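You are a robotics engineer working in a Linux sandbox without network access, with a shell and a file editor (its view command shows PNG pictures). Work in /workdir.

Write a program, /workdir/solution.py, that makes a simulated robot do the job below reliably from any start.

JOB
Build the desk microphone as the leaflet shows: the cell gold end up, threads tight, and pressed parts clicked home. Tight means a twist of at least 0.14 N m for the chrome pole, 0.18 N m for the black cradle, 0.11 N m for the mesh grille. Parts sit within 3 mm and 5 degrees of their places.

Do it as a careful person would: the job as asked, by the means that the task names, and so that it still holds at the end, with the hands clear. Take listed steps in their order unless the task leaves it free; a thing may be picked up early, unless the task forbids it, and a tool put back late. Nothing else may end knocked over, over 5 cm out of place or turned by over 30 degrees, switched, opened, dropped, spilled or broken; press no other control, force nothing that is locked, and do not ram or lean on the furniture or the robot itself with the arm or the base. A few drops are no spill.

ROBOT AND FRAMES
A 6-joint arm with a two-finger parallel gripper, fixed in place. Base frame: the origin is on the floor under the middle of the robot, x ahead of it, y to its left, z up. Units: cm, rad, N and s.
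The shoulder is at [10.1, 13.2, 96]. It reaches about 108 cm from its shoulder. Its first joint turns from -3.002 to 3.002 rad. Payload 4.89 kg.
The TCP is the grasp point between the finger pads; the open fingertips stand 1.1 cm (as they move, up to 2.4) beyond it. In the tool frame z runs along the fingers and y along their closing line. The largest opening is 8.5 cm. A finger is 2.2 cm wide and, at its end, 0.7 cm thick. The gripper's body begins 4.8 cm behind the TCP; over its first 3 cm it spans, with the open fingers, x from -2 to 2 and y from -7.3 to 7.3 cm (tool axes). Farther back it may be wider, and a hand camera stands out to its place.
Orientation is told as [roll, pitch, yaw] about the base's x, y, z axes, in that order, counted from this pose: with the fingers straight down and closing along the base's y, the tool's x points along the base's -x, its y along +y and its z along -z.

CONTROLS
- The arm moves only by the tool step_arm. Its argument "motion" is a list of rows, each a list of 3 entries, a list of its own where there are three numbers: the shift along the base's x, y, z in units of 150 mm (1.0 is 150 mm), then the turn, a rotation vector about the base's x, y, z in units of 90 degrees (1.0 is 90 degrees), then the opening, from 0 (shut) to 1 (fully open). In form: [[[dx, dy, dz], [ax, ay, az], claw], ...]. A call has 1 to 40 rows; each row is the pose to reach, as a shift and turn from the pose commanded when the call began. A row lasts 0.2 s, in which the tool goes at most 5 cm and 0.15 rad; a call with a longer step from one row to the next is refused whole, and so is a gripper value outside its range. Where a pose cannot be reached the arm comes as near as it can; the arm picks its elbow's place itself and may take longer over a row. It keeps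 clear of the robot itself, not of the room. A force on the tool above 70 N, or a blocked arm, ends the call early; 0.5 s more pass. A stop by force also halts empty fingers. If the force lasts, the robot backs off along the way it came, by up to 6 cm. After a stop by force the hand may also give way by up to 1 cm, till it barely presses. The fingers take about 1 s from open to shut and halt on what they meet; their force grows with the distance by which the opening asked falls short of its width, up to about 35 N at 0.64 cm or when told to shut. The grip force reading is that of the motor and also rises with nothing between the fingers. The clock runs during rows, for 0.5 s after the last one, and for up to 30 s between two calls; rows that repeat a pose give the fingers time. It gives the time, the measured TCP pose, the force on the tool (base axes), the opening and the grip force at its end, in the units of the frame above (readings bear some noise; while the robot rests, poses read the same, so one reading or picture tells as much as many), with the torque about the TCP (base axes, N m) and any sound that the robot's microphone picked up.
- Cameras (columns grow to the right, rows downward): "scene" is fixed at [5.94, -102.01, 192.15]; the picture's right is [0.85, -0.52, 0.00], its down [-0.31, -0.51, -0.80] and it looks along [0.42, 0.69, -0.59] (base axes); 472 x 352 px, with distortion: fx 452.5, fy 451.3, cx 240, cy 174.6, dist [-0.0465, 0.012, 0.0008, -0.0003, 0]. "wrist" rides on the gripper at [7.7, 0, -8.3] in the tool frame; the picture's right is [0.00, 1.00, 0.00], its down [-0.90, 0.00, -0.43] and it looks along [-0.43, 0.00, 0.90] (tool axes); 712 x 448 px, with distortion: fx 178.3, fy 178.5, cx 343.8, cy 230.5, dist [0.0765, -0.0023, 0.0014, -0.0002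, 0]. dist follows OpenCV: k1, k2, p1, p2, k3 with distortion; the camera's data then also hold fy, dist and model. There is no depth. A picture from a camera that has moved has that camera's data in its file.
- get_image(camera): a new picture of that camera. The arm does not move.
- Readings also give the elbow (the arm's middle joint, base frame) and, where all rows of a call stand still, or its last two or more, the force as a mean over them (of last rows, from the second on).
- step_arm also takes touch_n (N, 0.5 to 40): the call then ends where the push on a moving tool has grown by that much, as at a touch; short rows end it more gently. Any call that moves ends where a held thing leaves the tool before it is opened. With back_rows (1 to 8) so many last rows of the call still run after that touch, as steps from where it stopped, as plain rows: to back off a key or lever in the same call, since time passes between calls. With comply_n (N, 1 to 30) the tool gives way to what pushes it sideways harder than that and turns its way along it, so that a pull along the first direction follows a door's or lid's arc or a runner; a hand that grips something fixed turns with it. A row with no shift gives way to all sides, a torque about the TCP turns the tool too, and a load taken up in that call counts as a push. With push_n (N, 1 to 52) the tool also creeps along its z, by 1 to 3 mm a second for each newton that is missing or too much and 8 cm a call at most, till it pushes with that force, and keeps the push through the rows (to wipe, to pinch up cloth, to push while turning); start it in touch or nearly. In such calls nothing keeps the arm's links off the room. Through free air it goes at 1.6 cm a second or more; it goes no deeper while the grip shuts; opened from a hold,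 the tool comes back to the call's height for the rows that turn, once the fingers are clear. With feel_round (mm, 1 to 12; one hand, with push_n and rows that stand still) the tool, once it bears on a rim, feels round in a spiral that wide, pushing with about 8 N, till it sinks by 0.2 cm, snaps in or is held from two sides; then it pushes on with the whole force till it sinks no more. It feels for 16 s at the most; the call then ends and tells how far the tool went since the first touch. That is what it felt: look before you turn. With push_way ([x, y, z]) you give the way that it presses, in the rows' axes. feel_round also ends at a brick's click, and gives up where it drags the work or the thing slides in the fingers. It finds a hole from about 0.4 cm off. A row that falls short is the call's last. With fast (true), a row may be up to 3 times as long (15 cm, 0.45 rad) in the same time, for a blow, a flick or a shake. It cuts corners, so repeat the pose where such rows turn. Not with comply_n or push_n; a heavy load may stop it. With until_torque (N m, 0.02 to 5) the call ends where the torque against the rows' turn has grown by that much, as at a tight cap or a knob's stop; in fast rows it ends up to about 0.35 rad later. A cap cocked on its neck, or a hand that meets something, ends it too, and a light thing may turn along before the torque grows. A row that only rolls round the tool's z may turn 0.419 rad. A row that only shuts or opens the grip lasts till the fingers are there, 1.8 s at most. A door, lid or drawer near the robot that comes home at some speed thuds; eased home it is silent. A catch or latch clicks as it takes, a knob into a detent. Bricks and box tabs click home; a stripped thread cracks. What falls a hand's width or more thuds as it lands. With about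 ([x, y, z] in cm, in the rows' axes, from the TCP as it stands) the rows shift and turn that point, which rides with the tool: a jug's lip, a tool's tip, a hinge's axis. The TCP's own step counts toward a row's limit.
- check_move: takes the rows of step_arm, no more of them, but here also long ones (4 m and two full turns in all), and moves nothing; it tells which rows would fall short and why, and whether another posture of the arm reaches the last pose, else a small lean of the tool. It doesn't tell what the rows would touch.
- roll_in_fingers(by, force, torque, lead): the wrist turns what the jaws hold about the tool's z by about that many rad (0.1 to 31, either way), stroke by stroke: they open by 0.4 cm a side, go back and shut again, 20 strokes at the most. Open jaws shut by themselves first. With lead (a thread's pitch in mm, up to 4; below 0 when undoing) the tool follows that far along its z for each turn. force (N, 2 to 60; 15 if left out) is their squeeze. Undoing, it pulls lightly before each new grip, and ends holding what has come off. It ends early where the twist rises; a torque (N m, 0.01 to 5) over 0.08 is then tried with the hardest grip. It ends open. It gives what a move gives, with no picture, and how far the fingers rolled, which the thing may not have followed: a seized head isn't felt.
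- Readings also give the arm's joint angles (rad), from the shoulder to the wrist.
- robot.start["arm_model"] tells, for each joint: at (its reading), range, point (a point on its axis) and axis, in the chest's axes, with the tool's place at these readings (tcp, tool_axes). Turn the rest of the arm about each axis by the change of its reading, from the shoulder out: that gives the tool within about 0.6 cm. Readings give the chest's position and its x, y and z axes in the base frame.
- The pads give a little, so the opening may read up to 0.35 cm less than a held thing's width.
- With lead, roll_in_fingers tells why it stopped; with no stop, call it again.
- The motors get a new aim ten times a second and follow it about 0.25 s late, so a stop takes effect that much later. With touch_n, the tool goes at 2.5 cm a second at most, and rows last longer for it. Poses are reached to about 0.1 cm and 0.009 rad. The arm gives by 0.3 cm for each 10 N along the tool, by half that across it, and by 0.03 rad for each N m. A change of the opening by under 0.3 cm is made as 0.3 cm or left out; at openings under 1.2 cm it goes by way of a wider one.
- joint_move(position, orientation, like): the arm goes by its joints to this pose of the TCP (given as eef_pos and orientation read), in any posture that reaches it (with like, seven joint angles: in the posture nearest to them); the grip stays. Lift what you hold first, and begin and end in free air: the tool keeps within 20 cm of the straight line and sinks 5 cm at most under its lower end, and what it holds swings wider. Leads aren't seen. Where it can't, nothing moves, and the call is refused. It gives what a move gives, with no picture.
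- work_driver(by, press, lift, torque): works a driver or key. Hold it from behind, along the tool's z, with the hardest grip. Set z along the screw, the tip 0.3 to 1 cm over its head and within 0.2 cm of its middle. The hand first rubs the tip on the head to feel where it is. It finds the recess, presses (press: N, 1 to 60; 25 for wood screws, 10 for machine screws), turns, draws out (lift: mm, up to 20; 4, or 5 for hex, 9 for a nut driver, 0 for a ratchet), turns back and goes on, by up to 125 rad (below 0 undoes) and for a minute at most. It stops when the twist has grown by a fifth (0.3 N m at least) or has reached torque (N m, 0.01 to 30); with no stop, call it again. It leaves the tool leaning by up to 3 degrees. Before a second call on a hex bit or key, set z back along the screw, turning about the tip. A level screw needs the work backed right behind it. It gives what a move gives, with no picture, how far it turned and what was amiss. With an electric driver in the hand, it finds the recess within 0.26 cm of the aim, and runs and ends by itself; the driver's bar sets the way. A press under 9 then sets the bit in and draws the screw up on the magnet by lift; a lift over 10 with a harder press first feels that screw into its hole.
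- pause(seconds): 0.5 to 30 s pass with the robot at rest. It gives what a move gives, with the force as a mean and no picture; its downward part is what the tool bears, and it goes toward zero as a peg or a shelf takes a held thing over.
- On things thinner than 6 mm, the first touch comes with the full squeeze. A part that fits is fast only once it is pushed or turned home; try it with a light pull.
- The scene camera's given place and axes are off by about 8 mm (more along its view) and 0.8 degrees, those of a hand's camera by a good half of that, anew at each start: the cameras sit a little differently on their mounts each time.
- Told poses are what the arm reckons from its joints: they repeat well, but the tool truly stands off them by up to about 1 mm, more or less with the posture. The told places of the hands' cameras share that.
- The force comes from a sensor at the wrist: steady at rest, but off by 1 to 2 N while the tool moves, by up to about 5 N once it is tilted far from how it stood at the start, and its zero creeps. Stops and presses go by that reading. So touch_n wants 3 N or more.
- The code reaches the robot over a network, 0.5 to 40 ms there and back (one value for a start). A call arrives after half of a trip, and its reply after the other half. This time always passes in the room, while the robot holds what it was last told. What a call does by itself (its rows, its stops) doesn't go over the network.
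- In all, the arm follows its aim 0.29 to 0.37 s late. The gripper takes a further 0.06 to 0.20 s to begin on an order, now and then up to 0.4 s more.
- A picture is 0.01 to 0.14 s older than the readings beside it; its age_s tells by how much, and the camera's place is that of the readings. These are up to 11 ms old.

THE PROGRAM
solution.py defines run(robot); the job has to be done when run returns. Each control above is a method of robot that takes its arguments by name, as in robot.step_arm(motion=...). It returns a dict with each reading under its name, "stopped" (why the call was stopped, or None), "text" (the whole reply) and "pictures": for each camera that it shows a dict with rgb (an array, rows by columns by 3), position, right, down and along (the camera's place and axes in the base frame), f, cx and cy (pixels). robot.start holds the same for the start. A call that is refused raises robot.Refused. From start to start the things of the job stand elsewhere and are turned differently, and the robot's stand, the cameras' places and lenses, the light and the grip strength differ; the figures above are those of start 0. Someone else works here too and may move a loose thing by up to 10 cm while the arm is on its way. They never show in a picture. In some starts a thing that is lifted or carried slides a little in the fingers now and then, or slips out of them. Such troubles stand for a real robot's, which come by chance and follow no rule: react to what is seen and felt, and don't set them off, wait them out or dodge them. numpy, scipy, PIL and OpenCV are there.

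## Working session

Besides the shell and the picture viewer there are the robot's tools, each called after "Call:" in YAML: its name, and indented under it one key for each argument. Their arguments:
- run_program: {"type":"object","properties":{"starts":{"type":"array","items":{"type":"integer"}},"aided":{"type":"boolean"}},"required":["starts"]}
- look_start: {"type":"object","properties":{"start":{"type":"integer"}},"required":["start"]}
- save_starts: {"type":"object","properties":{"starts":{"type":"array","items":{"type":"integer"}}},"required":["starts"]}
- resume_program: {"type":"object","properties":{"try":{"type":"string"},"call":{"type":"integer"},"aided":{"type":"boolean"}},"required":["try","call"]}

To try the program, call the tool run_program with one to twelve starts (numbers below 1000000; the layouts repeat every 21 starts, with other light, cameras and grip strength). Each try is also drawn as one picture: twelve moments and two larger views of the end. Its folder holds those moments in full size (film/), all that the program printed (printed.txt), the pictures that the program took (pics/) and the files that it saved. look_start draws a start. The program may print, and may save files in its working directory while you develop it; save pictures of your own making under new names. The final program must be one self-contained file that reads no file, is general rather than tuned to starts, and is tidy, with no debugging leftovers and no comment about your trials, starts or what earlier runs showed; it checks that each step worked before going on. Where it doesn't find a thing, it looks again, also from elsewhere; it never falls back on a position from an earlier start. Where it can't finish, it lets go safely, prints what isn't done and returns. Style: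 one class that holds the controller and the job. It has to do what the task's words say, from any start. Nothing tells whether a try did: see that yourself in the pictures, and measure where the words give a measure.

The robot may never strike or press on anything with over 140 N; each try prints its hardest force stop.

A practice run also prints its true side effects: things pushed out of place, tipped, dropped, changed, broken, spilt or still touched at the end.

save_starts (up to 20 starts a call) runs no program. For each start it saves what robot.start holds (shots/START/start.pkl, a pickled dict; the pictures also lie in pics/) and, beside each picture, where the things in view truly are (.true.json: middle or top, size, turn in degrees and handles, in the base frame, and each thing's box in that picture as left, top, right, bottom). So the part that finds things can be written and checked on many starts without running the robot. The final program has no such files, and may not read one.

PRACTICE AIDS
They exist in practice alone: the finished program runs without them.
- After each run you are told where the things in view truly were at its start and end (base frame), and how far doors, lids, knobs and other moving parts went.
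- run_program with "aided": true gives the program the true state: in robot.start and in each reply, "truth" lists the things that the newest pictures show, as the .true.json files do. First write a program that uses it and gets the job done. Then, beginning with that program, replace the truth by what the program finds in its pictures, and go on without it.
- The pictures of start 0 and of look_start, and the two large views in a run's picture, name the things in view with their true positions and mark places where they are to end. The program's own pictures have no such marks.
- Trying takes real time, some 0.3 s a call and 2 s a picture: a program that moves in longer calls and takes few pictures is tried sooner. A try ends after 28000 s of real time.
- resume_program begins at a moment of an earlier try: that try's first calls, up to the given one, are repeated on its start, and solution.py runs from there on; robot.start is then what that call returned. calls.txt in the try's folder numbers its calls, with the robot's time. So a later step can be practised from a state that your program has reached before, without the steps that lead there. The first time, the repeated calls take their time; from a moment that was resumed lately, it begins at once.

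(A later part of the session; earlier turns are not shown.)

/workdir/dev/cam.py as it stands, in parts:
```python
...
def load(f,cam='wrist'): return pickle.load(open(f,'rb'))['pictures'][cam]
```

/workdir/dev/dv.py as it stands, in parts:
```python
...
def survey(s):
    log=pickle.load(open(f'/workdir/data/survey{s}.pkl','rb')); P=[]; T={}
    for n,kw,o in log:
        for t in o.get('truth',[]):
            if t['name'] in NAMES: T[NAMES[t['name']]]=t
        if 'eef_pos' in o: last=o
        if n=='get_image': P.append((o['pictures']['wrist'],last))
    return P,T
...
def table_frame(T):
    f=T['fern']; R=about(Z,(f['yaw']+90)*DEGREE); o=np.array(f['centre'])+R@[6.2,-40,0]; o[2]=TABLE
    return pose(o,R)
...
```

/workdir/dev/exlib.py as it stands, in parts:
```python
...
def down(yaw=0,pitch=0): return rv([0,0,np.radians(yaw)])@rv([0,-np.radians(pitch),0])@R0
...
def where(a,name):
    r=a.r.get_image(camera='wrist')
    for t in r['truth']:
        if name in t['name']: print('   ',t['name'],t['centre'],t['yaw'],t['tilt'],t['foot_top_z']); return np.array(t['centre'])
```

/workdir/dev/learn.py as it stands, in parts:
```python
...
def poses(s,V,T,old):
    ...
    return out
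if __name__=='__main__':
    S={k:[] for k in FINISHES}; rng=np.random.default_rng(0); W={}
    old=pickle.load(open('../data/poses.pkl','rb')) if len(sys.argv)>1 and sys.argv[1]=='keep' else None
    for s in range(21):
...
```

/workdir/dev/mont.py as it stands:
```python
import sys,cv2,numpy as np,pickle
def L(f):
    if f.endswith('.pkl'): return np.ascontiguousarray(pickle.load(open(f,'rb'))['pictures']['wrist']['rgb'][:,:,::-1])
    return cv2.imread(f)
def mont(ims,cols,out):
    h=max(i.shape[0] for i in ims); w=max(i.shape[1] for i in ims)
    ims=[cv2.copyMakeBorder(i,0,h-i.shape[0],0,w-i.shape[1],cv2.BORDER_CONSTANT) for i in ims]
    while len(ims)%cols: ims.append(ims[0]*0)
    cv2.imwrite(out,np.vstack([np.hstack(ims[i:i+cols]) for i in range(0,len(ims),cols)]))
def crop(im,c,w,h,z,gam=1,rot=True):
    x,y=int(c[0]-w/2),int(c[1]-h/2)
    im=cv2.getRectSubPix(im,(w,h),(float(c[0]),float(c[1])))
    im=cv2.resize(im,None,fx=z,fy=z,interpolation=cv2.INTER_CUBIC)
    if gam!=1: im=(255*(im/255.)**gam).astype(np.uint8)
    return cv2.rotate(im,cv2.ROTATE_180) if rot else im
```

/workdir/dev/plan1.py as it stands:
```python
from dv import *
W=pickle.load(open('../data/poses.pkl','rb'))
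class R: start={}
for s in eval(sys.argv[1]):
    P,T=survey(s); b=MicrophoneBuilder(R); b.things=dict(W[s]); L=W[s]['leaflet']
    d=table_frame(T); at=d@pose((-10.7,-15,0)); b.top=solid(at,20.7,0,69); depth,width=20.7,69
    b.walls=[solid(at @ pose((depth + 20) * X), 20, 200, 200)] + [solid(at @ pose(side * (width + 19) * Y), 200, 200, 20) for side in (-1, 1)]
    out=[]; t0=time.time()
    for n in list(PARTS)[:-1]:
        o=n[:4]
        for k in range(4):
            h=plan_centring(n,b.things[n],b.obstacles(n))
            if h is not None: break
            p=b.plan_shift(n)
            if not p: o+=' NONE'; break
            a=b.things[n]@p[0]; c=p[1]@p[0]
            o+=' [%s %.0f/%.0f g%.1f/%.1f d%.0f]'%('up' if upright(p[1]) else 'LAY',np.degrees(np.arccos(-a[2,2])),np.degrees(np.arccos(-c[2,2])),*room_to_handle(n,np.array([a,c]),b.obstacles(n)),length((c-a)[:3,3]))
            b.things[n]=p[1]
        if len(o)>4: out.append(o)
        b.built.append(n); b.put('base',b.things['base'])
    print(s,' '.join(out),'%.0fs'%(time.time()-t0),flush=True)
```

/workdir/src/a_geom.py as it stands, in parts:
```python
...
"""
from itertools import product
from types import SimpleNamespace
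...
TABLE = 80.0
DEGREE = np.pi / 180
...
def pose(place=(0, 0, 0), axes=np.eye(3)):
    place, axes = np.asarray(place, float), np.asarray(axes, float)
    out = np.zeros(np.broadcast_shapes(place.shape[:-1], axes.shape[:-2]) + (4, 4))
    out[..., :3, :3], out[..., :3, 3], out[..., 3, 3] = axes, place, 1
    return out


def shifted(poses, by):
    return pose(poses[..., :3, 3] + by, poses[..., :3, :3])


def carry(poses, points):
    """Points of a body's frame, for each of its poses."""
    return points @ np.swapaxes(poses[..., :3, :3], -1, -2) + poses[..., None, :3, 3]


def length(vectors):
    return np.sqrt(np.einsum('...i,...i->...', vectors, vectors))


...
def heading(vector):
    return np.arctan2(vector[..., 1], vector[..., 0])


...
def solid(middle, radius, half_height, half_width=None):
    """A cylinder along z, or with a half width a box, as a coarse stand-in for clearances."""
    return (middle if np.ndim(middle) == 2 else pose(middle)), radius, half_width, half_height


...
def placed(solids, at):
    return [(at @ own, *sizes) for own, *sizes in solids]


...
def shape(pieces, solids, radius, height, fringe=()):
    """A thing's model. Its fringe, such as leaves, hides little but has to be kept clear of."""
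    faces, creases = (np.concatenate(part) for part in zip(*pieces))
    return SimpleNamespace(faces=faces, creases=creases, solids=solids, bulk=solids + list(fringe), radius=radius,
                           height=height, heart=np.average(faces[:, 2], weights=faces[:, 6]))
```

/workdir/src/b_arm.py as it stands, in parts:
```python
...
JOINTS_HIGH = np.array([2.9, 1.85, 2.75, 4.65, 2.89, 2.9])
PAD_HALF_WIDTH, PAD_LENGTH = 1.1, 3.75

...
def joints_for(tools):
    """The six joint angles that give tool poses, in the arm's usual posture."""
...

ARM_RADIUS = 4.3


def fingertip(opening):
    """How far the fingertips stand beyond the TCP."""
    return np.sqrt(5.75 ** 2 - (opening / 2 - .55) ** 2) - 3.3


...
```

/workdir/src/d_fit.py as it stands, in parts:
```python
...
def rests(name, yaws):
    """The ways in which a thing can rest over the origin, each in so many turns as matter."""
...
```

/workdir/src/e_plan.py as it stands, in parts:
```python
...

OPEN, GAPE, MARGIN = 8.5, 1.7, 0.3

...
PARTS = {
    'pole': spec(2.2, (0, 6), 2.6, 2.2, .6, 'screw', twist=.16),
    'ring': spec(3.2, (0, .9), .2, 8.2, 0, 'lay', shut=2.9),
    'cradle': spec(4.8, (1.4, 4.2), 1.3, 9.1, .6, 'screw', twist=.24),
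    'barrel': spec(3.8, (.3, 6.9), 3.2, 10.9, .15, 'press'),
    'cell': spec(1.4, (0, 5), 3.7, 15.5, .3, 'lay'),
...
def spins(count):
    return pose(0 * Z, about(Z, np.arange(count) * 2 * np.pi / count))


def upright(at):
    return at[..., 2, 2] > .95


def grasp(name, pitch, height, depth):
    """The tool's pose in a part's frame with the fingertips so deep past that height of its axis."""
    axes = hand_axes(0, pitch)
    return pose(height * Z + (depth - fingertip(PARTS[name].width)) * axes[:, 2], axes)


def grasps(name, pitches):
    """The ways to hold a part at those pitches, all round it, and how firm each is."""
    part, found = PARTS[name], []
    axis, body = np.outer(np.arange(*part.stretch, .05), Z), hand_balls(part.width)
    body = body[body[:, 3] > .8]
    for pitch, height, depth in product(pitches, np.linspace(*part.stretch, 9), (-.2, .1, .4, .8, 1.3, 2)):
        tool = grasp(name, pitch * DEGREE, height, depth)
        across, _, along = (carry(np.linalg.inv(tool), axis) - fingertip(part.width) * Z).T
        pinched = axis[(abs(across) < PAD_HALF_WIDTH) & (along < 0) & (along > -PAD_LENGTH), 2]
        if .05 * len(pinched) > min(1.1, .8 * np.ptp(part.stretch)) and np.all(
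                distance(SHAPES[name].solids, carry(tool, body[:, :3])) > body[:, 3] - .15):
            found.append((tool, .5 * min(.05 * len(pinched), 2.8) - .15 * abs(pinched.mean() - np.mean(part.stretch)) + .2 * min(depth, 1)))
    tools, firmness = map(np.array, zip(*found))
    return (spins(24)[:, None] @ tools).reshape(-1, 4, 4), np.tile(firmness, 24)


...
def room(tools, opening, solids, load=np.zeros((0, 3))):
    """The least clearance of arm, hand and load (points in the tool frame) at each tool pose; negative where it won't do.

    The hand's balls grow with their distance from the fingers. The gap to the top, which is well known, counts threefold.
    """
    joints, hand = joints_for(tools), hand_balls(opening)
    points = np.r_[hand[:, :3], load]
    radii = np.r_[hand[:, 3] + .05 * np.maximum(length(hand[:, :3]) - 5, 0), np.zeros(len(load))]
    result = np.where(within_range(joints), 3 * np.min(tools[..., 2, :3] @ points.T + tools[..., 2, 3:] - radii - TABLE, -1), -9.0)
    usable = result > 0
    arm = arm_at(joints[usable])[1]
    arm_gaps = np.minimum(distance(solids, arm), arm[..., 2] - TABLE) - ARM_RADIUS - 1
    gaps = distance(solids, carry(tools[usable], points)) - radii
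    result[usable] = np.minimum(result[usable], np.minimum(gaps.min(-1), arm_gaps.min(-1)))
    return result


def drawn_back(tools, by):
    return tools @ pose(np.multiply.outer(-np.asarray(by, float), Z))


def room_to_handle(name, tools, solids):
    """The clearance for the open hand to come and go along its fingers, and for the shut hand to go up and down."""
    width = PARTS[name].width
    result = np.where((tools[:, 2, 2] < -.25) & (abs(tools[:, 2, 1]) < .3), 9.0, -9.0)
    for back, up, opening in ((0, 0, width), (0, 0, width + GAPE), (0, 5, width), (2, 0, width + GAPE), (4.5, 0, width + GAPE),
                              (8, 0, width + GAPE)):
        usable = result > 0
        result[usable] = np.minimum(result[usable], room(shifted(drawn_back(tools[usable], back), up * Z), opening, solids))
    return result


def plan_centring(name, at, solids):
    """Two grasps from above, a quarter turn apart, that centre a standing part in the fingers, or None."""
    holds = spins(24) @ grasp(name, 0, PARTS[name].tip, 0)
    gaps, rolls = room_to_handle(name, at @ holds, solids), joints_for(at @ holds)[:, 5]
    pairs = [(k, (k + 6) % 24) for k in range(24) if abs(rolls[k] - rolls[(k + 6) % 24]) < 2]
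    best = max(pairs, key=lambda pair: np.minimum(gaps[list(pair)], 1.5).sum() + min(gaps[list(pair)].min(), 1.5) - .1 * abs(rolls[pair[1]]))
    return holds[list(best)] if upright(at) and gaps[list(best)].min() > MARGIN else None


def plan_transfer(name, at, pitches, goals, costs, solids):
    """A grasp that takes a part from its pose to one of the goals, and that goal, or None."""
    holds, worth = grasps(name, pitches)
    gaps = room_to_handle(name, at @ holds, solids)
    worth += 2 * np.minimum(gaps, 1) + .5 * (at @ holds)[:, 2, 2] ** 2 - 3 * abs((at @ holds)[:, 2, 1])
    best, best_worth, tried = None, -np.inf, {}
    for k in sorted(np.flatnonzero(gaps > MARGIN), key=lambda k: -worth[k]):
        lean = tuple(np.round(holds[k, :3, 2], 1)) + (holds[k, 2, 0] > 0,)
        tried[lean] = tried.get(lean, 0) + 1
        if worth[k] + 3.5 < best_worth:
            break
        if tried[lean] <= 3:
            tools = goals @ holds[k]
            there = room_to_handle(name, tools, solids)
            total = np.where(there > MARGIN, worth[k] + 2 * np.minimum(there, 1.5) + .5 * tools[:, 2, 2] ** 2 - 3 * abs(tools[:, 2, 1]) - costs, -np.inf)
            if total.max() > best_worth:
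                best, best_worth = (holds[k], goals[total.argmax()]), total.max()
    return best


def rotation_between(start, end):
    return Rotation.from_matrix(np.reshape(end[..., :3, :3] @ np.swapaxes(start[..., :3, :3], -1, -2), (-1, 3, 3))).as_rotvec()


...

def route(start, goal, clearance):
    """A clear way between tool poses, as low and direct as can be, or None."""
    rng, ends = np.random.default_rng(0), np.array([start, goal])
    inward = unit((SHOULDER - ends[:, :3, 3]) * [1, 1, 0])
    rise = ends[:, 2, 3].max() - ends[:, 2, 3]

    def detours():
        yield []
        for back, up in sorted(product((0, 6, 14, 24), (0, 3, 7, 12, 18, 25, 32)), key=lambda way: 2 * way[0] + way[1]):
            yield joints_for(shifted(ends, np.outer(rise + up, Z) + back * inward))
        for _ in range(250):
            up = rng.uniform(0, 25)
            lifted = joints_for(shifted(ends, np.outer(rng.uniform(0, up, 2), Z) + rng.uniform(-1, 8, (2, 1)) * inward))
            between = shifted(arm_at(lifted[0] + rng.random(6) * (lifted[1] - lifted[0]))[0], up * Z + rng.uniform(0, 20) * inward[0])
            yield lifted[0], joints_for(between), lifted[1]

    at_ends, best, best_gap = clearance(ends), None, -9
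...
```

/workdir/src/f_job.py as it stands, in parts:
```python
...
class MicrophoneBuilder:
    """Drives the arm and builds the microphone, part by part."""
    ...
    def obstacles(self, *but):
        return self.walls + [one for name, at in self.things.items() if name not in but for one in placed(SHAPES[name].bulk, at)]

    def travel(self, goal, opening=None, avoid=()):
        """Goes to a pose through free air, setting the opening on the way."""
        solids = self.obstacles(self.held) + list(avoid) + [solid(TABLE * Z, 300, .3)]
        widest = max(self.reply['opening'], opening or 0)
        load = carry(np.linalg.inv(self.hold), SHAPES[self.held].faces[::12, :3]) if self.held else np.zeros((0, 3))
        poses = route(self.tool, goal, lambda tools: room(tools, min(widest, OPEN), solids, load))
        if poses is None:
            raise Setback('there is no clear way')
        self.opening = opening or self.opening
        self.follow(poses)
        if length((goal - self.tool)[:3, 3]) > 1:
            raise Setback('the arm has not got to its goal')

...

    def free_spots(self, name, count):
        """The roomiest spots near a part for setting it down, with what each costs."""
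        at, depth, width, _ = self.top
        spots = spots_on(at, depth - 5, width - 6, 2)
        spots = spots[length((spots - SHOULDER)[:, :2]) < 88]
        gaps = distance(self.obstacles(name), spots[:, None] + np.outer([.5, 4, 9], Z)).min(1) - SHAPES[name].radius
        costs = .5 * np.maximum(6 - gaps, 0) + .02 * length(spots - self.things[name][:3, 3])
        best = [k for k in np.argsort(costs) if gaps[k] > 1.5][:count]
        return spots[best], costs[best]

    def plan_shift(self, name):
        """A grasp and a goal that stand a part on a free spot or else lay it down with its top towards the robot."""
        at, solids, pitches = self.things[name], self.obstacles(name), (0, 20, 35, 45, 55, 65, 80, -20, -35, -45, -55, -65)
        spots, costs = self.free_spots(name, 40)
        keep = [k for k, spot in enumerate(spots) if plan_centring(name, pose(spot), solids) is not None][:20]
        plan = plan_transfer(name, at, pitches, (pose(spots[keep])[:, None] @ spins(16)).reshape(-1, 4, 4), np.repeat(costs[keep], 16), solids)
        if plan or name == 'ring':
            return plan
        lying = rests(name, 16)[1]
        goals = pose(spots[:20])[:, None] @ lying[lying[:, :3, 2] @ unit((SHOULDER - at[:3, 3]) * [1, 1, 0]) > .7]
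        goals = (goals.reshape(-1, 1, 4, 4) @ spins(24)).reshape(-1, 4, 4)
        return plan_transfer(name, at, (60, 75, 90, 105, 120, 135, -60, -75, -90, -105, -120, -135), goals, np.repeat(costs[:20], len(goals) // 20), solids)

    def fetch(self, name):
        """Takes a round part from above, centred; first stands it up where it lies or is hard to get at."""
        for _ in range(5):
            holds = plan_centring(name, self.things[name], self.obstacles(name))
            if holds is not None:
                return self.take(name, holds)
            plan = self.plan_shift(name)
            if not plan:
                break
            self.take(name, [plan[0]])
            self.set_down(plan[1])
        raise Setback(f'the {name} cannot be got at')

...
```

```bash
cd /workdir/dev; ls ../src; cat > plan2.py <<'E'
from dv import *
W=pickle.load(open('../data/poses.pkl','rb'))
class R: start={}
def setup(s):
    P,T=survey(s); b=MicrophoneBuilder(R); b.things=dict(W[s])
    d=table_frame(T); at=d@pose((-10.7,-15,0)); b.top=solid(at,20.7,0,69); depth,width=20.7,69
    b.walls=[solid(at @ pose((depth + 20) * X), 20, 200, 200)] + [solid(at @ pose(side * (width + 19) * Y), 200, 200, 20) for side in (-1, 1)]
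    return b
if __name__=='__main__':
  for s,n in eval(sys.argv[1]):
    b=setup(s)
    for m in PARTS:
        if m==n: break
        b.built.append(m)
    b.put('base',b.things['base'])
    at=b.things[n]; print(s,n,at[:3,3],at[:3,2],'shield',b.things['shield'][:3,3],'leaflet',b.things['leaflet'][:3,3])
    if upright(at):
        holds=spins(24)@grasp(n,0,PARTS[n].tip,0); t=at@holds
        o=np.argsort(heading(-t[:,:3,0])); t=t[o]
        print('  yaw',np.round(heading(-t[:,:3,0])/DEGREE).astype(int)); print('  all',np.round(room_to_handle(n,t,b.obstacles(n)),1))
        for k in b.things:
            if k!=n:
                g=room_to_handle(n,t,placed(SHAPES[k].bulk,b.things[k]))
                if (g<room_to_handle(n,t,[])-.01).any(): print('  ',k,np.round(g,1))
    else:
        holds,w=grasps(n,(0,20,35,45,55,65,80,90,105,120,-20,-35,-45,-55,-65,-80,-90,-105,-120)); t=at@holds
        print('  all',np.sort(room_to_handle(n,t,b.obstacles(n)))[-3:],'none',(room_to_handle(n,t,[])>.3).sum())
        for k in b.things:
            if k!=n: print('   but',k,(room_to_handle(n,t,b.obstacles(n,k))>.3).sum(),end='')
        print()
E
export OMP_NUM_THREADS=1; python plan2.py "[(2,'ring'),(3,'ring'),(7,'ring'),(20,'ring'),(1,'pole'),(7,'pole'),(15,'pole'),(1,'cell'),(6,'cradle')]"
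```

```text
a_geom.py
b_arm.py
b_shapes.py
c_cam.py
d_fit.py
e_plan.py
f_job.py
2 ring [ 91.4 -16.1  80. ] [0. 0. 1.] shield [ 76.6 -22.6  80.8] leaflet [99.6 10.7 80. ]
  yaw [-179 -164 -149 -134 -119 -104  -89  -74  -59  -44  -29  -14    1   16   31   46   61   76   91  106  121  136  151  166]
  all [-4.1 -1.9 -2.  -3.7 -2.3 -1.7 -1.7 -1.7 -2.2 -2.5 -2.2 -2.4 -2.5 -2.  -1.7 -1.7 -1.7 -1.7 -1.7 -1.7 -2.8 -5.  -9.  -9. ]
   shield [-1.7 -1.7 -1.7 -1.7 -1.7 -1.7 -1.7 -1.7 -1.7 -1.7 -1.7 -1.7 -1.7 -1.7 -1.7 -1.7 -1.7 -1.7 -1.7 -1.7 -1.7 -1.7 -9.  -9. ]
   leaflet [ 0.5  0.1 -2.  -3.7 -2.3 -0.5  0.5  0.5  0.5  0.  -0.   0.   0.5  0.5  0.5  0.5  0.5  0.5  0.5  0.5  0.5  0.  -9.  -9. ]
   pen pot [-4.1 -1.9 -0.7 -1.2 -1.5 -1.4 -0.9 -1.5 -2.2 -2.5 -2.2 -2.4 -2.5 -2.  -1.1 -1.2 -1.5 -1.4 -0.9 -0.7 -2.8 -5.  -9.  -9. ]
3 ring [88.4 -8.4 80. ] [0. 0. 1.] shield [ 78.5 -17.4  80.8] leaflet [99.2 18.  80. ]
  yaw [-170 -155 -140 -125 -110  -95  -80  -65  -50  -35  -20   -5   10   25   40   55   70   85  100  115  130  145  160  175]
  all [-3.7 -1.7 -2.7 -1.2 -1.2 -1.2 -1.2 -1.2 -1.2 -1.2 -1.2 -1.2 -1.2 -1.2 -1.2 -1.2 -1.2 -1.2 -1.2 -1.2 -1.2 -2.5 -9.  -9. ]
   shield [-1.2 -1.2 -1.2 -1.2 -1.2 -1.2 -1.2 -1.2 -1.2 -1.2 -1.2 -1.2 -1.2 -1.2 -1.2 -1.2 -1.2 -1.2 -1.2 -1.2 -1.2 -1.2 -9.  -9. ]
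   leaflet [ 0.5 -1.5 -2.7 -1.2  0.5  0.5  0.5  0.5  0.5  0.5  0.5  0.5  0.5  0.5  0.5  0.5  0.5  0.5  0.5  0.5  0.5  0.5 -9.  -9. ]
   pen pot [-3.7 -1.7  0.5  0.5 -0.1 -0.1  0.1  0.5  0.3 -0.2 -0.2  0.  -0.3 -0.1  0.5  0.5 -0.1 -0.1  0.1  0.5 -0.3 -2.5 -9.  -9. ]
7 ring [ 94.9 -24.3  80. ] [0. 0. 1.] shield [ 84.8 -15.6  80.8] leaflet [110.3  16.2  80. ]
  yaw [-168 -153 -138 -123 -108  -93  -78  -63  -48  -33  -18   -3   12   27   42   57   72   87  102  117  132  147  162  177]
  all [-9. -9. -9. -9. -9. -9. -9. -9. -9. -9. -9. -9. -9. -9. -9. -9. -9. -9. -9. -9. -9. -9. -9. -9.]
20 ring [ 87.5 -10.2  80. ] [0. 0. 1.] shield [78.7 -5.9 80.8] leaflet [99.2 18.  80. ]
  yaw [-166 -151 -136 -121 -106  -91  -76  -61  -46  -31  -16   -1   14   29   44   59   74   89  104  119  134  149  164  179]
  all [-3.5 -1.8 -1.8 -1.8 -1.8 -1.8 -1.8 -1.8 -1.8 -2.1 -1.8 -1.8 -1.8 -1.8 -1.8 -1.8 -1.8 -1.8 -1.8 -1.8 -1.8 -1.8 -9.  -4.1]
   shield [-1.8 -1.8 -1.8 -1.8 -1.8 -1.8 -1.8 -1.8 -1.8 -2.1 -1.8 -1.8 -1.8 -1.8 -1.8 -1.8 -1.8 -1.8 -1.8 -1.8 -1.8 -1.8 -9.  -1.8]
   leaflet [ 0.5 -0.2 -1.1  0.   0.5  0.5  0.5  0.5  0.5  0.5  0.5  0.5  0.5  0.5  0.5  0.5  0.5  0.5  0.5  0.5  0.5  0.5 -9.   0.5]
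   pen pot [-3.5 -1.7  0.4  0.5  0.5  0.5  0.5  0.5  0.5  0.5  0.5  0.5  0.5  0.5  0.5  0.5  0.5  0.5  0.5  0.5  0.5 -1.2 -9.  -4.1]
1 pole [ 95.68 -14.34  81.11] [-0.95 -0.31  0.  ] shield [ 82.8 -18.7  80.8] leaflet [104.2  13.   80. ]
  all [-0.09 -0.06 -0.03] none 314
   but base 0   but ring 0   but cell 0   but cradle 0   but barrel 0   but capsule 0   but grille 0   but shield 166   but leaflet 0   but block 0   but fern 0   but pen pot 0   but magazines 0
7 pole [ 95.39 -13.25  81.12] [0.9  0.44 0.  ] shield [ 84.8 -15.6  80.8] leaflet [110.3  16.2  80. ]
  all [-0.08 -0.08 -0.05] none 146
   but base 0   but ring 0   but cell 0   but cradle 0   but barrel 0   but capsule 0   but grille 0   but shield 120   but block 0   but leaflet 0   but fern 0   but pen pot 0   but magazines 0
15 pole [ 87.54 -23.83  81.08] [0.1 1.  0. ] shield [ 74.1 -16.8  80.8] leaflet [99.7 13.2 80. ]
  all [1.7  2.12 2.12] none 332
   but base 44   but ring 44   but cell 54   but cradle 44   but barrel 44   but capsule 44   but grille 44   but shield 160   but block 44   but leaflet 44   but fern 44   but pen pot 44   but magazines 44
1 cell [ 78.6 -23.9  80. ] [0. 0. 1.] shield [ 82.8 -18.7  80.8] leaflet [104.2  13.   80. ]
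  yaw [-165 -150 -135 -120 -105  -90  -75  -60  -45  -30  -15    0   15   30   45   60   75   90  105  120  135  150  165  180]
  all [-1.3 -1.6 -2.  -3.  -1.6 -1.3 -1.3 -1.3 -1.3 -1.3 -1.3 -1.9 -2.6 -1.8 -2.2 -2.3 -1.4 -1.3 -1.3 -1.3 -1.3 -9.  -9.  -1.3]
   shield [-1.3 -1.6 -2.  -3.  -1.6 -1.3 -1.3 -1.3 -1.3 -1.3 -1.3 -1.9 -2.6 -1.8 -2.2 -2.3 -1.4 -1.3 -1.3 -1.3 -1.3 -9.  -9.  -1.3]
   block [ 2.4  2.7  2.9  3.   2.8  2.5  2.2  2.1  2.1  2.2  2.1  2.1  2.4  2.7  2.9  3.   2.8  2.5  2.2  2.1  2.1 -9.  -9.   2.1]
   magazines [ 6.   5.9  5.9  6.2  6.5  6.9  7.   6.7  6.3  6.   5.9  5.9  6.   5.9  5.9  6.2  6.5  6.9  7.   6.7  6.3 -9.  -9.   5.9]
6 cradle [85.6 44.1 80. ] [0. 0. 1.] shield [78.7 -9.7 80.8] leaflet [99.9 24.4 80. ]
  yaw [-178 -163 -148 -133 -118 -103  -88  -73  -58  -43  -28  -13    2   17   32   47   62   77   92  107  122  137  152  167]
  all [-0.9 -9.  -9.  -3.5 -4.4 -4.3 -3.4 -1.7 -9.  -9.  -9.  -9.  -9.  -9.  -9.  -9.  -9.  -9.  -9.  -9.  -9.  -9.  -0.  -0.7]
```

```bash
cd /workdir; python - <<'E'
import re
p='src/e_plan.py'; s=open(p).read()
s=s.replace("product(pitches, np.linspace(*part.stretch, 9), (-.2, .1, .4, .8, 1.3, 2)):","product(pitches, np.linspace(part.stretch[0], part.stretch[1] + 1.5, 11), (-1.8, -1.3, -.8, -.5, -.2, .1, .4, .8, 1.3, 2)):")
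s=s.replace("""        pinched = axis[(abs(across) < PAD_HALF_WIDTH) & (along < 0) & (along > -PAD_LENGTH), 2]
        if .05 * len(pinched) > min(1.1, .8 * np.ptp(part.stretch)) and np.all(""","""        pinched = axis[(abs(across) < PAD_HALF_WIDTH - .3) & (along < 0) & (along > -PAD_LENGTH), 2]
        if .05 * len(pinched) > min(.9, .5 * np.ptp(part.stretch)) and np.all(""")
s=s.replace("arm[..., 2] - TABLE) - ARM_RADIUS - 1","arm[..., 2] - TABLE) - ARM_RADIUS")
open(p,'w').write(s)
p='src/b_arm.py'; s=open(p).read()
s=s.replace("\n\nARM_RADIUS = 4.3\n\n\n","\n\n").replace("PAD_HALF_WIDTH, PAD_LENGTH = 1.1, 3.75","ARM_RADIUS, PAD_HALF_WIDTH, PAD_LENGTH = 4.6, 1.1, 3.75")
open(p,'w').write(s)
p='src/f_job.py'; s=open(p).read()
a=s.index("    def plan_shift"); b=s.index("    def fetch")
s=s[:a]+'''    def plan_shift(self, name):
        """A grasp and a goal that stand a part on a free spot, or else lay it down so that it can be stood up next."""
        at, solids = self.things[name], self.obstacles(name)
        spots, costs = self.free_spots(name)
        keep = list(islice((k for k, spot in enumerate(spots) if plan_centring(name, pose(spot), solids, .45) is not None), 20))
        goals = pose(spots[keep])[:, None] @ spins(16)
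        plan = plan_transfer(name, at, (0, 12, 24, 35, 45, 55, 65, 80), goals, costs[keep], solids)
        if plan or name == 'ring':
            return plan
        goals, costs = (pose(spots[:60])[:, None] @ rests(name, 12)[1]).reshape(-1, 4, 4), np.repeat(costs[:60], 12)
        raising = spins(2)[1] @ grasp(name, 50 * DEGREE, np.mean(PARTS[name].stretch), -.5)
        keep = np.flatnonzero(room_to_handle(name, goals @ raising, solids) > 1.3)[:80]
        return plan_transfer(name, at, (60, 75, 90, 105, 120, 135), goals[keep, None] @ spins(24), costs[keep], solids)

'''+s[b:]
s=s.replace("def free_spots(self, name, count):","def free_spots(self, name):").replace("if gaps[k] > 1.5][:count]","if gaps[k] > 1.5]").replace('"""The roomiest spots near a part for setting it down, with what each costs."""','"""Spots for setting a part down, the roomiest and nearest first, with what each costs."""')
open(p,'w').write(s)
p='src/e_plan.py'; s=open(p).read()
s=s.replace("def plan_centring(name, at, solids):","def plan_centring(name, at, solids, margin=MARGIN):").replace("gaps[list(best)].min() > MARGIN else None","gaps[list(best)].min() > margin else None")
s=s.replace("""    holds, worth = grasps(name, pitches)
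    gaps""","""    holds, worth = grasps(name, sorted({side * pitch for pitch in pitches for side in (-1, 1)}))
    goals, costs = goals.reshape(-1, 4, 4), np.repeat(costs, goals.shape[1])
    gaps""")
s=s.replace("        if tried[lean] <= 3:","        if tried[lean] <= 3 and len(goals):")
s=s.replace('''"""A grasp that takes a part from its pose to one of the goals, and that goal, or None."""''','''"""A grasp that takes a part from its pose to a goal, and that goal, or None. Each row of goals has its cost."""''')
open(p,'w').write(s)
p='src/a_geom.py'; s=open(p).read()
s=s.replace("from itertools import product","from itertools import islice, product")
open(p,'w').write(s)
E
cd dev; export OMP_NUM_THREADS=1; (python plan1.py "range(0,21,2)" > /tmp/a.txt 2>&1 & python plan1.py "range(1,21,2)" > /tmp/b.txt 2>&1; wait); cat /tmp/a.txt /tmp/b.txt | sort -n
```

```text
0 pole [up 45/45 g0.5/1.8 d4] barr NONE gril [up 25/65 g1.0/1.6 d7] 2s
1 pole NONE barr NONE cell [up 24/24 g2.0/2.1 d17] gril [up 45/45 g1.8/3.2 d1] 8s
2 pole [up 25/65 g1.0/1.4 d6] ring [up 24/24 g0.4/0.4 d6] barr NONE cell [up 12/12 g1.3/1.8 d17] gril [up 47/45 g0.9/2.0 d6] 13s
3 pole [up 45/45 g1.2/1.8 d4] ring [up 12/12 g0.8/0.8 d13] barr NONE gril [up 29/65 g1.0/2.1 d5] 6s
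4 pole [up 25/65 g1.3/1.9 d16] gril [up 29/65 g1.2/0.9 d5] 1s
5 pole [up 35/55 g1.2/2.3 d18] barr [up 25/65 g1.2/1.8 d14] gril NONE 3s
6 pole [up 29/65 g0.4/2.1 d2] ring [up 12/12 g0.8/0.8 d20] crad [up 12/12 g1.5/2.4 d17] barr [up 45/45 g1.2/4.9 d7] cell [up 24/24 g1.0/2.6 d4] gril [up 55/35 g1.6/2.1 d3] 21s
7 pole NONE ring [up 12/12 g0.8/0.8 d12] barr NONE cell [up 12/12 g1.0/1.7 d12] 6s
8 pole [up 35/55 g1.0/1.8 d16] barr [up 25/65 g1.0/1.9 d11] gril [up 35/55 g1.1/2.2 d3] 3s
9 pole NONE ring [up 45/45 g0.6/0.6 d40] crad [up 12/12 g1.1/2.4 d4] barr NONE gril [up 45/45 g1.7/3.2 d3] 8s
10 pole [up 35/55 g1.3/1.5 d15] ring [up 12/12 g0.8/0.8 d13] barr [up 29/65 g1.4/4.1 d6] cell [up 45/45 g1.5/1.9 d10] gril NONE 5s
11 pole NONE barr [up 55/35 g1.6/5.6 d4] gril NONE 3s
12 pole [up 25/65 g0.9/1.7 d11] barr NONE gril NONE 2s
13 pole NONE ring [up 45/45 g0.6/0.6 d6] barr NONE 3s
14 pole [up 25/65 g0.4/2.6 d13] ring [up 12/12 g0.8/0.8 d4] barr [up 55/35 g1.7/5.9 d4] gril NONE 12s
15 pole NONE ring [up 12/12 g0.8/0.8 d50] barr [up 55/35 g1.4/5.7 d4] cell [up 35/35 g1.3/1.6 d4] gril NONE 10s
16 pole NONE ring [up 45/45 g0.6/0.6 d16] barr [up 12/12 g1.7/3.7 d18] 14s
17 pole [up 25/65 g1.0/5.1 d3] barr [up 35/55 g0.8/4.2 d9] cell [up 12/12 g0.7/2.4 d10] gril NONE 4s
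18 pole NONE barr NONE cell [up 24/24 g1.3/1.9 d38] gril [up 12/12 g1.3/2.1 d5] 12s
19 pole NONE barr NONE cell [up 12/12 g1.3/3.3 d19] caps [up 12/12 g1.1/1.7 d5] gril NONE 12s
20 pole [up 35/55 g1.2/1.8 d2] ring [up 12/12 g0.8/0.8 d6] barr [up 55/35 g1.0/2.6 d2] cell [up 12/12 g1.5/3.3 d2] gril NONE 10s
```

```bash
cd /workdir; sed -i 's/raising = spins(2)\[1\] @ grasp(/raising = grasp(/; s/+ .02 \* length(spots - self.things/+ .03 * length(spots - self.things/' src/f_job.py
cd dev; export OMP_NUM_THREADS=1; (python plan1.py "range(0,21,2)" > /tmp/a.txt 2>&1 & python plan1.py "range(1,21,2)" > /tmp/b.txt 2>&1; wait); cat /tmp/a.txt /tmp/b.txt | sort -n; python plan2.py "[(1,'pole'),(7,'pole'),(9,'ring'),(13,'ring')]"
```

```text
0 pole [up 45/45 g0.5/1.8 d4] barr [LAY 15/15 g1.7/2.7 d7] [up 45/45 g1.0/2.7 d4] gril [up 25/65 g1.0/1.6 d7] 3s
1 pole NONE barr [LAY 0/0 g1.7/1.7 d2] [up 25/65 g1.2/1.5 d3] cell [up 24/24 g2.0/2.1 d17] gril [up 45/45 g1.8/3.2 d1] 11s
2 pole [up 25/65 g1.0/1.4 d6] ring [up 24/24 g0.4/0.4 d6] barr [LAY 0/0 g1.5/1.7 d1] [up 45/45 g1.0/4.1 d2] cell [up 12/12 g1.3/1.8 d17] gril [up 47/45 g0.9/2.0 d6] 16s
3 pole [up 45/45 g1.2/1.8 d4] ring [up 12/12 g0.8/0.8 d13] barr [LAY 0/0 g1.9/1.5 d3] [up 55/35 g1.1/2.0 d2] gril [up 29/65 g1.0/2.1 d5] 7s
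4 pole [up 25/65 g1.3/1.9 d16] gril [up 29/65 g1.2/0.9 d5] 1s
5 pole [up 35/55 g1.2/2.3 d18] barr [up 25/65 g1.2/1.8 d14] gril [LAY 0/0 g1.1/2.3 d4] [up 55/35 g1.8/2.1 d1] 4s
6 pole [up 29/65 g0.4/2.1 d2] ring [up 12/12 g0.8/0.8 d20] crad [up 12/12 g1.5/2.4 d17] barr [up 45/45 g1.2/4.9 d7] cell [up 24/24 g1.0/2.6 d4] gril [up 55/35 g1.6/2.1 d3] 18s
7 pole [LAY 21/15 g0.5/1.6 d20] [up 25/65 g1.1/3.6 d27] ring [up 12/12 g0.8/0.8 d12] barr [LAY 15/15 g1.0/2.0 d16] [up 55/35 g1.1/4.3 d2] cell [up 12/12 g1.0/1.7 d12] 7s
8 pole [up 35/55 g1.0/1.8 d16] barr [up 35/55 g1.0/2.0 d7] gril [up 35/55 g1.1/2.2 d3] 2s
9 pole [LAY 15/15 g1.1/1.4 d6] [up 25/65 g1.1/3.5 d2] ring [up 45/45 g0.6/0.6 d40] crad [up 12/12 g1.1/2.4 d4] barr [LAY 0/0 g1.6/1.7 d3] [up 45/45 g1.8/4.9 d2] gril [up 45/45 g1.7/3.2 d3] 10s
10 pole [up 35/55 g1.3/1.5 d15] ring [up 12/12 g0.8/0.8 d13] barr [up 29/65 g1.4/4.1 d6] cell [up 45/45 g1.5/1.9 d10] gril [LAY 0/0 g1.0/1.6 d4] [up 55/35 g1.8/2.1 d1] 6s
11 pole [LAY 0/0 g1.1/1.6 d8] [up 35/55 g1.5/1.5 d26] barr [up 55/35 g1.6/5.6 d4] gril [LAY 0/0 g2.0/2.5 d4] [up 55/35 g1.8/2.1 d3] 6s
12 pole [up 25/65 g0.9/1.6 d7] barr [LAY 0/0 g1.6/1.7 d6] [up 55/35 g1.1/5.0 d2] gril [LAY 0/0 g2.1/2.5 d2] [up 55/35 g1.8/2.1 d1] 7s
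13 pole [LAY 15/15 g1.0/2.3 d23] [up 25/65 g1.1/2.9 d2] ring [up 45/45 g0.6/0.6 d6] barr [LAY 0/0 g1.8/1.5 d18] [up 55/35 g1.1/4.3 d2] 6s
14 pole [up 25/65 g0.4/2.6 d13] ring [up 12/12 g0.8/0.8 d4] barr [up 55/35 g1.7/5.9 d4] gril [LAY 0/0 g1.5/2.5 d5] [up 55/35 g1.8/2.1 d3] 11s
15 pole [LAY 15/15 g1.2/1.4 d4] [up 35/55 g1.1/1.6 d1] ring [up 12/12 g0.8/0.8 d3] barr [up 55/35 g1.4/5.7 d4] cell [up 35/35 g1.3/1.6 d4] gril [LAY 0/0 g1.4/1.6 d6] [up 45/45 g1.1/2.0 d1] 12s
16 pole [LAY 0/0 g1.3/2.0 d4] [up 45/45 g1.1/1.9 d2] ring [up 45/45 g0.6/0.6 d16] barr [up 12/12 g1.7/3.7 d18] 14s
17 pole [up 25/65 g1.0/5.1 d3] barr [up 35/55 g0.8/4.2 d9] cell [up 12/12 g0.7/2.4 d10] gril [LAY 0/0 g1.3/2.5 d2] [up 45/45 g2.7/2.0 d3] 5s
18 pole [LAY 0/0 g1.1/2.0 d5] [up 25/65 g1.1/2.3 d28] barr [LAY 0/0 g1.3/1.7 d17] [up 45/45 g1.1/3.5 d2] cell [up 24/24 g1.3/1.9 d38] gril [up 12/12 g1.3/2.1 d5] 14s
19 pole [LAY 0/0 g1.7/2.0 d4] [up 25/65 g1.1/1.9 d2] barr [LAY 0/0 g1.6/1.7 d1] [up 55/35 g1.1/4.1 d2] cell [up 12/12 g1.3/3.3 d19] caps [up 12/12 g1.1/1.7 d5] gril [LAY 15/15 g2.0/2.0 d3] [up 55/35 g1.8/2.1 d3] 17s
20 pole [up 35/55 g1.2/1.8 d2] ring [up 12/12 g0.8/0.8 d6] barr [up 55/35 g1.0/2.6 d2] cell [up 12/12 g1.5/3.3 d2] gril [LAY 0/0 g1.8/2.5 d5] [up 55/35 g1.8/2.1 d1] 12s
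1 pole [ 95.68 -14.34  81.11] [-0.95 -0.31  0.  ] shield [ 82.8 -18.7  80.8] leaflet [104.2  13.   80. ]
  all [-0.06 -0.03 -0.02] none 284
   but base 0   but ring 0   but cell 0   but cradle 0   but barrel 0   but capsule 0   but grille 0   but shield 157   but leaflet 0   but block 0   but fern 0   but pen pot 2   but magazines 0
7 pole [ 95.39 -13.25  81.12] [0.9  0.44 0.  ] shield [ 84.8 -15.6  80.8] leaflet [110.3  16.2  80. ]
  all [-0.02  0.14  0.48] none 140
   but base 1   but ring 1   but cell 1   but cradle 1   but barrel 1   but capsule 1   but grille 1   but shield 114   but block 1   but leaflet 1   but fern 1   but pen pot 1   but magazines 1
9 ring [ 92.1 -11.8  80. ] [0. 0. 1.] shield [ 84.8 -13.1  80.8] leaflet [104.2  18.   80. ]
  yaw [-168 -153 -138 -123 -108  -93  -78  -63  -48  -33  -18   -3   12   27   42   57   72   87  102  117  132  147  162  177]
  all [-3.5 -2.4 -0.6 -0.6 -0.6 -0.6 -0.6 -0.6 -0.6 -0.6 -0.6 -1.6 -2.7 -1.2 -0.6 -0.6 -0.6 -0.6 -0.6 -0.6 -0.6 -0.6 -9.  -9. ]
   shield [-0.6 -0.6 -0.6 -0.6 -0.6 -0.6 -0.6 -0.6 -0.6 -0.6 -0.6 -1.6 -2.7 -1.2 -0.6 -0.6 -0.6 -0.6 -0.6 -0.6 -0.6 -0.6 -9.  -9. ]
   leaflet [ 0.5  0.5  0.4  0.5  0.5  0.5  0.5  0.5  0.5  0.5  0.5  0.5  0.5  0.5  0.5  0.5  0.5  0.5  0.5  0.5  0.5  0.5 -9.  -9. ]
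   pen pot [-3.5 -2.4 -0.5  0.5  0.5  0.5  0.5  0.5  0.5  0.5  0.5  0.5  0.5  0.5  0.5  0.5  0.5  0.5  0.5  0.5  0.5  0.5 -9.  -9. ]
13 ring [88.3 -7.1 80. ] [0. 0. 1.] shield [73.9 -9.2 80.8] leaflet [99.3 24.4 80. ]
  yaw [-177 -162 -147 -132 -117 -102  -87  -72  -57  -42  -27  -12    3   18   33   48   63   78   93  108  123  138  153  168]
  all [-4.5 -4.4 -2.9 -0.8 -0.1 -0.1 -0.1 -0.1 -0.1 -0.1 -0.1 -0.1 -0.1 -0.1 -0.1 -0.1 -0.1 -0.1 -0.1 -0.1 -0.1 -0.1 -9.  -9. ]
   cell [ 0.5  0.5  0.3  0.   0.2  0.5  0.5  0.5  0.5  0.5  0.5  0.5  0.5  0.5  0.3  0.   0.2  0.5  0.5  0.5  0.5  0.5 -9.  -9. ]
   shield [-0.1 -0.1 -0.1 -0.1 -0.1 -0.1 -0.1 -0.1 -0.1 -0.1 -0.1 -0.1 -0.1 -0.1 -0.1 -0.1 -0.1 -0.1 -0.1 -0.1 -0.1 -0.1 -9.  -9. ]
   pen pot [-4.5 -4.4 -2.9 -0.8  0.5  0.5 -0.1 -0.   0.5  0.5  0.2 -0.1  0.1  0.1 -0.1  0.3  0.5  0.5 -0.1 -0.   0.5  0.5 -9.  -9. ]
```

```bash
cd /workdir; python - <<'E'
p='src/e_plan.py'; s=open(p).read()
a=s.index("def room_to_handle"); b=s.index("def rotation_between")
s=s[:a]+'''def lead(name, holds):
    """How far the open hand has to draw back from a grasp to be clear of the part."""
    points = carry(np.linalg.inv(holds), SHAPES[name].faces[::37, :3])
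    return np.max(np.where(abs(points[..., 0]) < 2, fingertip(PARTS[name].width) - points[..., 2], 0), -1) + 1.5


def room_to_handle(name, at, holds, solids):
    """The clearance for the open hand to come and go along its fingers, and for the shut hand to go up and down."""
    tools, width = at @ holds, PARTS[name].width
    result = np.where((tools[:, 2, 2] < -.25) & (abs(tools[:, 2, 1]) < .3), 9.0, -9.0)
    leads = np.zeros(len(tools))
    leads[result > 0] = lead(name, holds[result > 0] if holds.ndim == 3 else holds)
    for back, up, gape in ((0, 0, 0), (0, 0, GAPE), (0, LIFT, 0), (.35, 0, GAPE), (.7, 0, GAPE), (1, 0, GAPE)):
        usable = result > 0
        there = shifted(drawn_back(tools[usable], back * leads[usable]), up * Z)
        result[usable] = np.minimum(result[usable], room(there, width + gape, solids))
    return result


def plan_centring(name, at, solids, margin=MARGIN):
    """Two grasps from above, a quarter turn apart, that centre a standing part in the fingers, or None."""
    holds = spins(24) @ grasp(name, 0, PARTS[name].tip, 0)
    gaps, rolls = np.minimum(room_to_handle(name, at, holds, solids), 1.5), joints_for(at @ holds)[:, 5]
    pairs = [[k, (k + 6) % 24] for k in range(24) if abs(rolls[k] - rolls[(k + 6) % 24]) < 2]
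    best = max(pairs, key=lambda pair: gaps[pair].sum() + 3 * gaps[pair].min() - .1 * abs(rolls[pair[1]]))
    return holds[best] if upright(at) and gaps[best].min() > margin else None


def plan_transfer(name, at, pitches, goals, costs, solids):
    """A grasp that takes a part from its pose to a goal, and that goal, or None. Each row of goals has its cost."""
    def ease(tools, gaps):
        return np.where(gaps > MARGIN, 2 * np.minimum(gaps, 1.2) + tools[:, 2, 2] ** 2 - 3 * abs(tools[:, 2, 1]), -np.inf)

    holds, worth = grasps(name, sorted({side * pitch for pitch in pitches for side in (-1, 1)}))
    goals, costs = goals.reshape(-1, 4, 4), np.repeat(costs, goals.shape[1])
    worth += ease(at @ holds, room_to_handle(name, at, holds, solids))
    best, best_worth, tried = None, -np.inf, {}
    for k in np.argsort(-worth):
        if not len(goals) or worth[k] + 3.4 - costs.min() <= best_worth:
            break
        lean = (*np.round(holds[k, :3, 2], 1), holds[k, 2, 0] > 0)
        tried[lean] = tried.get(lean, 0) + 1
        if tried[lean] <= 3:
            total = worth[k] + ease(goals @ holds[k], room_to_handle(name, goals, holds[k], solids)) - costs
            if total.max() > best_worth:
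                best, best_worth = (holds[k], goals[total.argmax()]), total.max()
    return best


'''+s[b:]
s=s.replace("OPEN, GAPE, MARGIN = 8.5, 1.7, 0.3","OPEN, GAPE, LIFT, MARGIN = 8.5, 1.7, 3.0, 0.3")
s=s.replace("return (spins(24)[:, None] @ tools).reshape(-1, 4, 4), np.tile(firmness, 24)","return (spins(48)[:, None] @ tools).reshape(-1, 4, 4), np.tile(firmness, 48)")
s=s.replace('''def route(start, goal, clearance):
    """A clear way between tool poses, as low and direct as can be, or None."""''','''def route(start, goal, clearance, cruise):
    """A clear way between tool poses, at the cruising height or as little above it as can be, or None."""''')
s=s.replace("""    rise = ends[:, 2, 3].max() - ends[:, 2, 3]

    def detours():
        yield []
""","""    rise = max(*ends[:, 2, 3], cruise) - ends[:, 2, 3]

    def detours():
        if ends[:, 2, 3].min() > cruise or length((goal - start)[:3, 3]) < 5:
            yield []
""")
s=s.replace("""        for _ in range(250):
            up = rng""","""        yield []
        for _ in range(250):
            up = rng""")
open(p,'w').write(s)
p='src/f_job.py'; s=open(p).read()
s=s.replace("room_to_handle(name, goals @ raising, solids)","room_to_handle(name, goals, raising, solids)").replace("(60, 75, 90, 105, 120, 135), goals[keep, None] @ spins(24)","(60, 75, 83, 90, 97, 105, 120, 135), goals[keep, None] @ spins(48)")
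s=s.replace("room(tools, min(widest, OPEN), solids, load))","room(tools, min(widest, OPEN), solids, load), 0 if self.held else TABLE + 12)")
open(p,'w').write(s)
p='dev/plan1.py'; s=open(p).read()
s=s.replace("*room_to_handle(n,np.array([a,c]),b.obstacles(n))","*room_to_handle(n,np.array([b.things[n],p[1]]),p[0],b.obstacles(n))")
open(p,'w').write(s)
E
cd dev; export OMP_NUM_THREADS=1; (python plan1.py "range(0,21,2)" > /tmp/a.txt 2>&1 & python plan1.py "range(1,21,2)" > /tmp/b.txt 2>&1; wait); cat /tmp/a.txt /tmp/b.txt | sort -n
```

```text
0 pole [up 45/45 g1.0/2.5 d6] barr [LAY 15/15 g1.7/1.8 d5] [up 45/45 g2.0/2.2 d3] gril [up 35/55 g1.4/2.2 d3] 6s
1 pole [LAY 21/15 g0.5/1.6 d10] [up 45/45 g1.1/1.5 d12] barr [LAY 0/0 g1.7/1.7 d2] [up 35/55 g2.1/1.2 d4] cell [up 24/24 g1.2/1.2 d16] gril [up 45/45 g1.8/3.2 d1] 13s
2 pole [up 25/65 g1.0/1.4 d5] ring [up 24/24 g0.4/0.4 d6] barr [LAY 0/0 g1.5/1.7 d1] [up 45/45 g2.0/4.1 d2] cell [up 12/12 g1.3/1.4 d17] gril [up 25/65 g1.7/1.5 d7] 17s
3 pole [up 45/45 g1.2/1.7 d4] ring [up 12/12 g0.8/0.8 d13] barr [LAY 0/0 g1.9/1.5 d3] [up 55/35 g1.1/3.4 d2] gril [up 25/65 g1.2/1.5 d5] 10s
4 pole [up 25/65 g1.2/1.3 d15] gril [up 29/65 g1.2/0.9 d3] 2s
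5 pole [up 35/55 g1.2/2.3 d18] barr [up 25/65 g2.0/1.8 d13] gril [LAY 0/0 g1.6/2.7 d4] [up 55/35 g1.8/2.1 d1] 5s
6 pole [up 45/45 g1.0/3.9 d2] ring [up 12/12 g0.8/0.8 d20] crad [up 12/12 g1.5/2.9 d17] barr [up 45/45 g1.2/4.9 d7] cell [up 24/24 g1.2/2.2 d4] gril [up 55/35 g1.6/2.1 d3] 17s
7 pole [LAY 17/7 g1.1/1.4 d16] [up 25/65 g1.1/3.6 d2] ring [up 12/12 g0.8/0.8 d12] barr [LAY 15/15 g1.2/2.2 d15] [up 55/35 g1.1/3.9 d2] cell [up 12/12 g1.2/1.3 d14] 12s
8 pole [up 35/55 g1.6/1.5 d19] barr [up 25/65 g1.2/1.5 d10] gril [up 35/55 g1.1/2.2 d3] 6s
9 pole [LAY 7/7 g1.3/1.7 d6] [up 25/65 g1.1/3.5 d2] ring [up 12/12 g0.5/0.7 d40] crad [up 12/12 g1.2/1.3 d4] barr [LAY 0/0 g1.6/1.7 d3] [up 45/45 g1.8/4.9 d2] gril [up 45/45 g1.7/3.2 d3] 15s
10 pole [up 35/55 g1.3/1.3 d16] ring [up 12/12 g0.8/0.8 d13] barr [up 29/65 g1.4/4.8 d6] cell [up 45/45 g1.5/2.1 d10] gril [LAY 7/7 g2.0/1.6 d2] [up 55/35 g1.1/2.1 d3] 9s
11 pole [LAY 7/7 g1.3/1.7 d17] [up 35/55 g1.3/3.0 d14] barr [up 55/35 g1.6/5.6 d4] gril [LAY 0/0 g2.0/2.5 d4] [up 55/35 g1.8/2.1 d3] 9s
12 pole [up 25/65 g1.2/1.2 d10] barr [LAY 0/0 g1.6/1.7 d6] [up 55/35 g1.1/5.9 d2] gril [LAY 0/0 g2.1/2.5 d2] [up 55/35 g1.8/2.1 d1] 8s
13 pole [LAY 7/7 g0.9/2.6 d25] [up 25/65 g1.1/2.9 d2] ring [up 12/12 g0.4/0.8 d6] barr [LAY 0/0 g1.8/1.7 d18] [up 35/55 g1.2/1.2 d3] 8s
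14 pole [up 25/65 g0.4/2.6 d13] ring [up 12/12 g0.8/0.8 d4] barr [up 55/35 g1.7/6.1 d4] gril [LAY 7/7 g1.5/1.9 d5] [up 55/35 g1.8/2.1 d3] 16s
15 pole [LAY 15/15 g1.2/1.2 d2] [up 25/65 g1.1/1.4 d4] ring [up 12/12 g0.8/0.8 d2] barr [up 55/35 g1.4/5.7 d4] cell [up 24/24 g1.1/2.6 d4] gril [LAY 0/0 g1.4/1.6 d6] [up 45/45 g1.3/1.4 d1] 18s
16 pole [LAY 0/0 g1.3/2.0 d4] [up 45/45 g1.1/1.9 d2] ring [up 45/45 g0.6/0.6 d16] barr [up 12/12 g1.4/2.4 d18] 12s
17 pole [up 25/65 g1.0/5.1 d3] barr [up 36/55 g1.2/1.2 d7] cell [up 12/12 g0.7/2.4 d10] gril [LAY 0/0 g1.3/2.5 d2] [up 55/35 g1.5/2.1 d3] 9s
18 pole [LAY 7/7 g1.2/1.5 d4] [up 25/65 g1.1/1.3 d28] barr [LAY 0/0 g1.3/1.7 d17] [up 45/45 g1.7/3.5 d2] cell [up 12/12 g1.2/3.0 d38] gril [up 12/12 g2.1/2.1 d5] 15s
19 pole [up 26/65 g1.1/1.1 d5] barr [LAY 0/0 g1.6/1.7 d1] [up 35/55 g2.2/4.2 d2] cell [up 12/12 g1.3/1.4 d19] gril [LAY 0/0 g2.1/2.5 d3] [up 55/35 g1.8/2.1 d3] 9s
20 pole [up 35/55 g1.2/1.8 d2] ring [up 12/12 g0.8/0.8 d6] barr [up 45/45 g1.3/2.7 d3] cell [up 12/12 g1.4/1.3 d2] gril [LAY 0/0 g1.8/2.5 d5] [up 55/35 g1.8/2.1 d1] 20s
```

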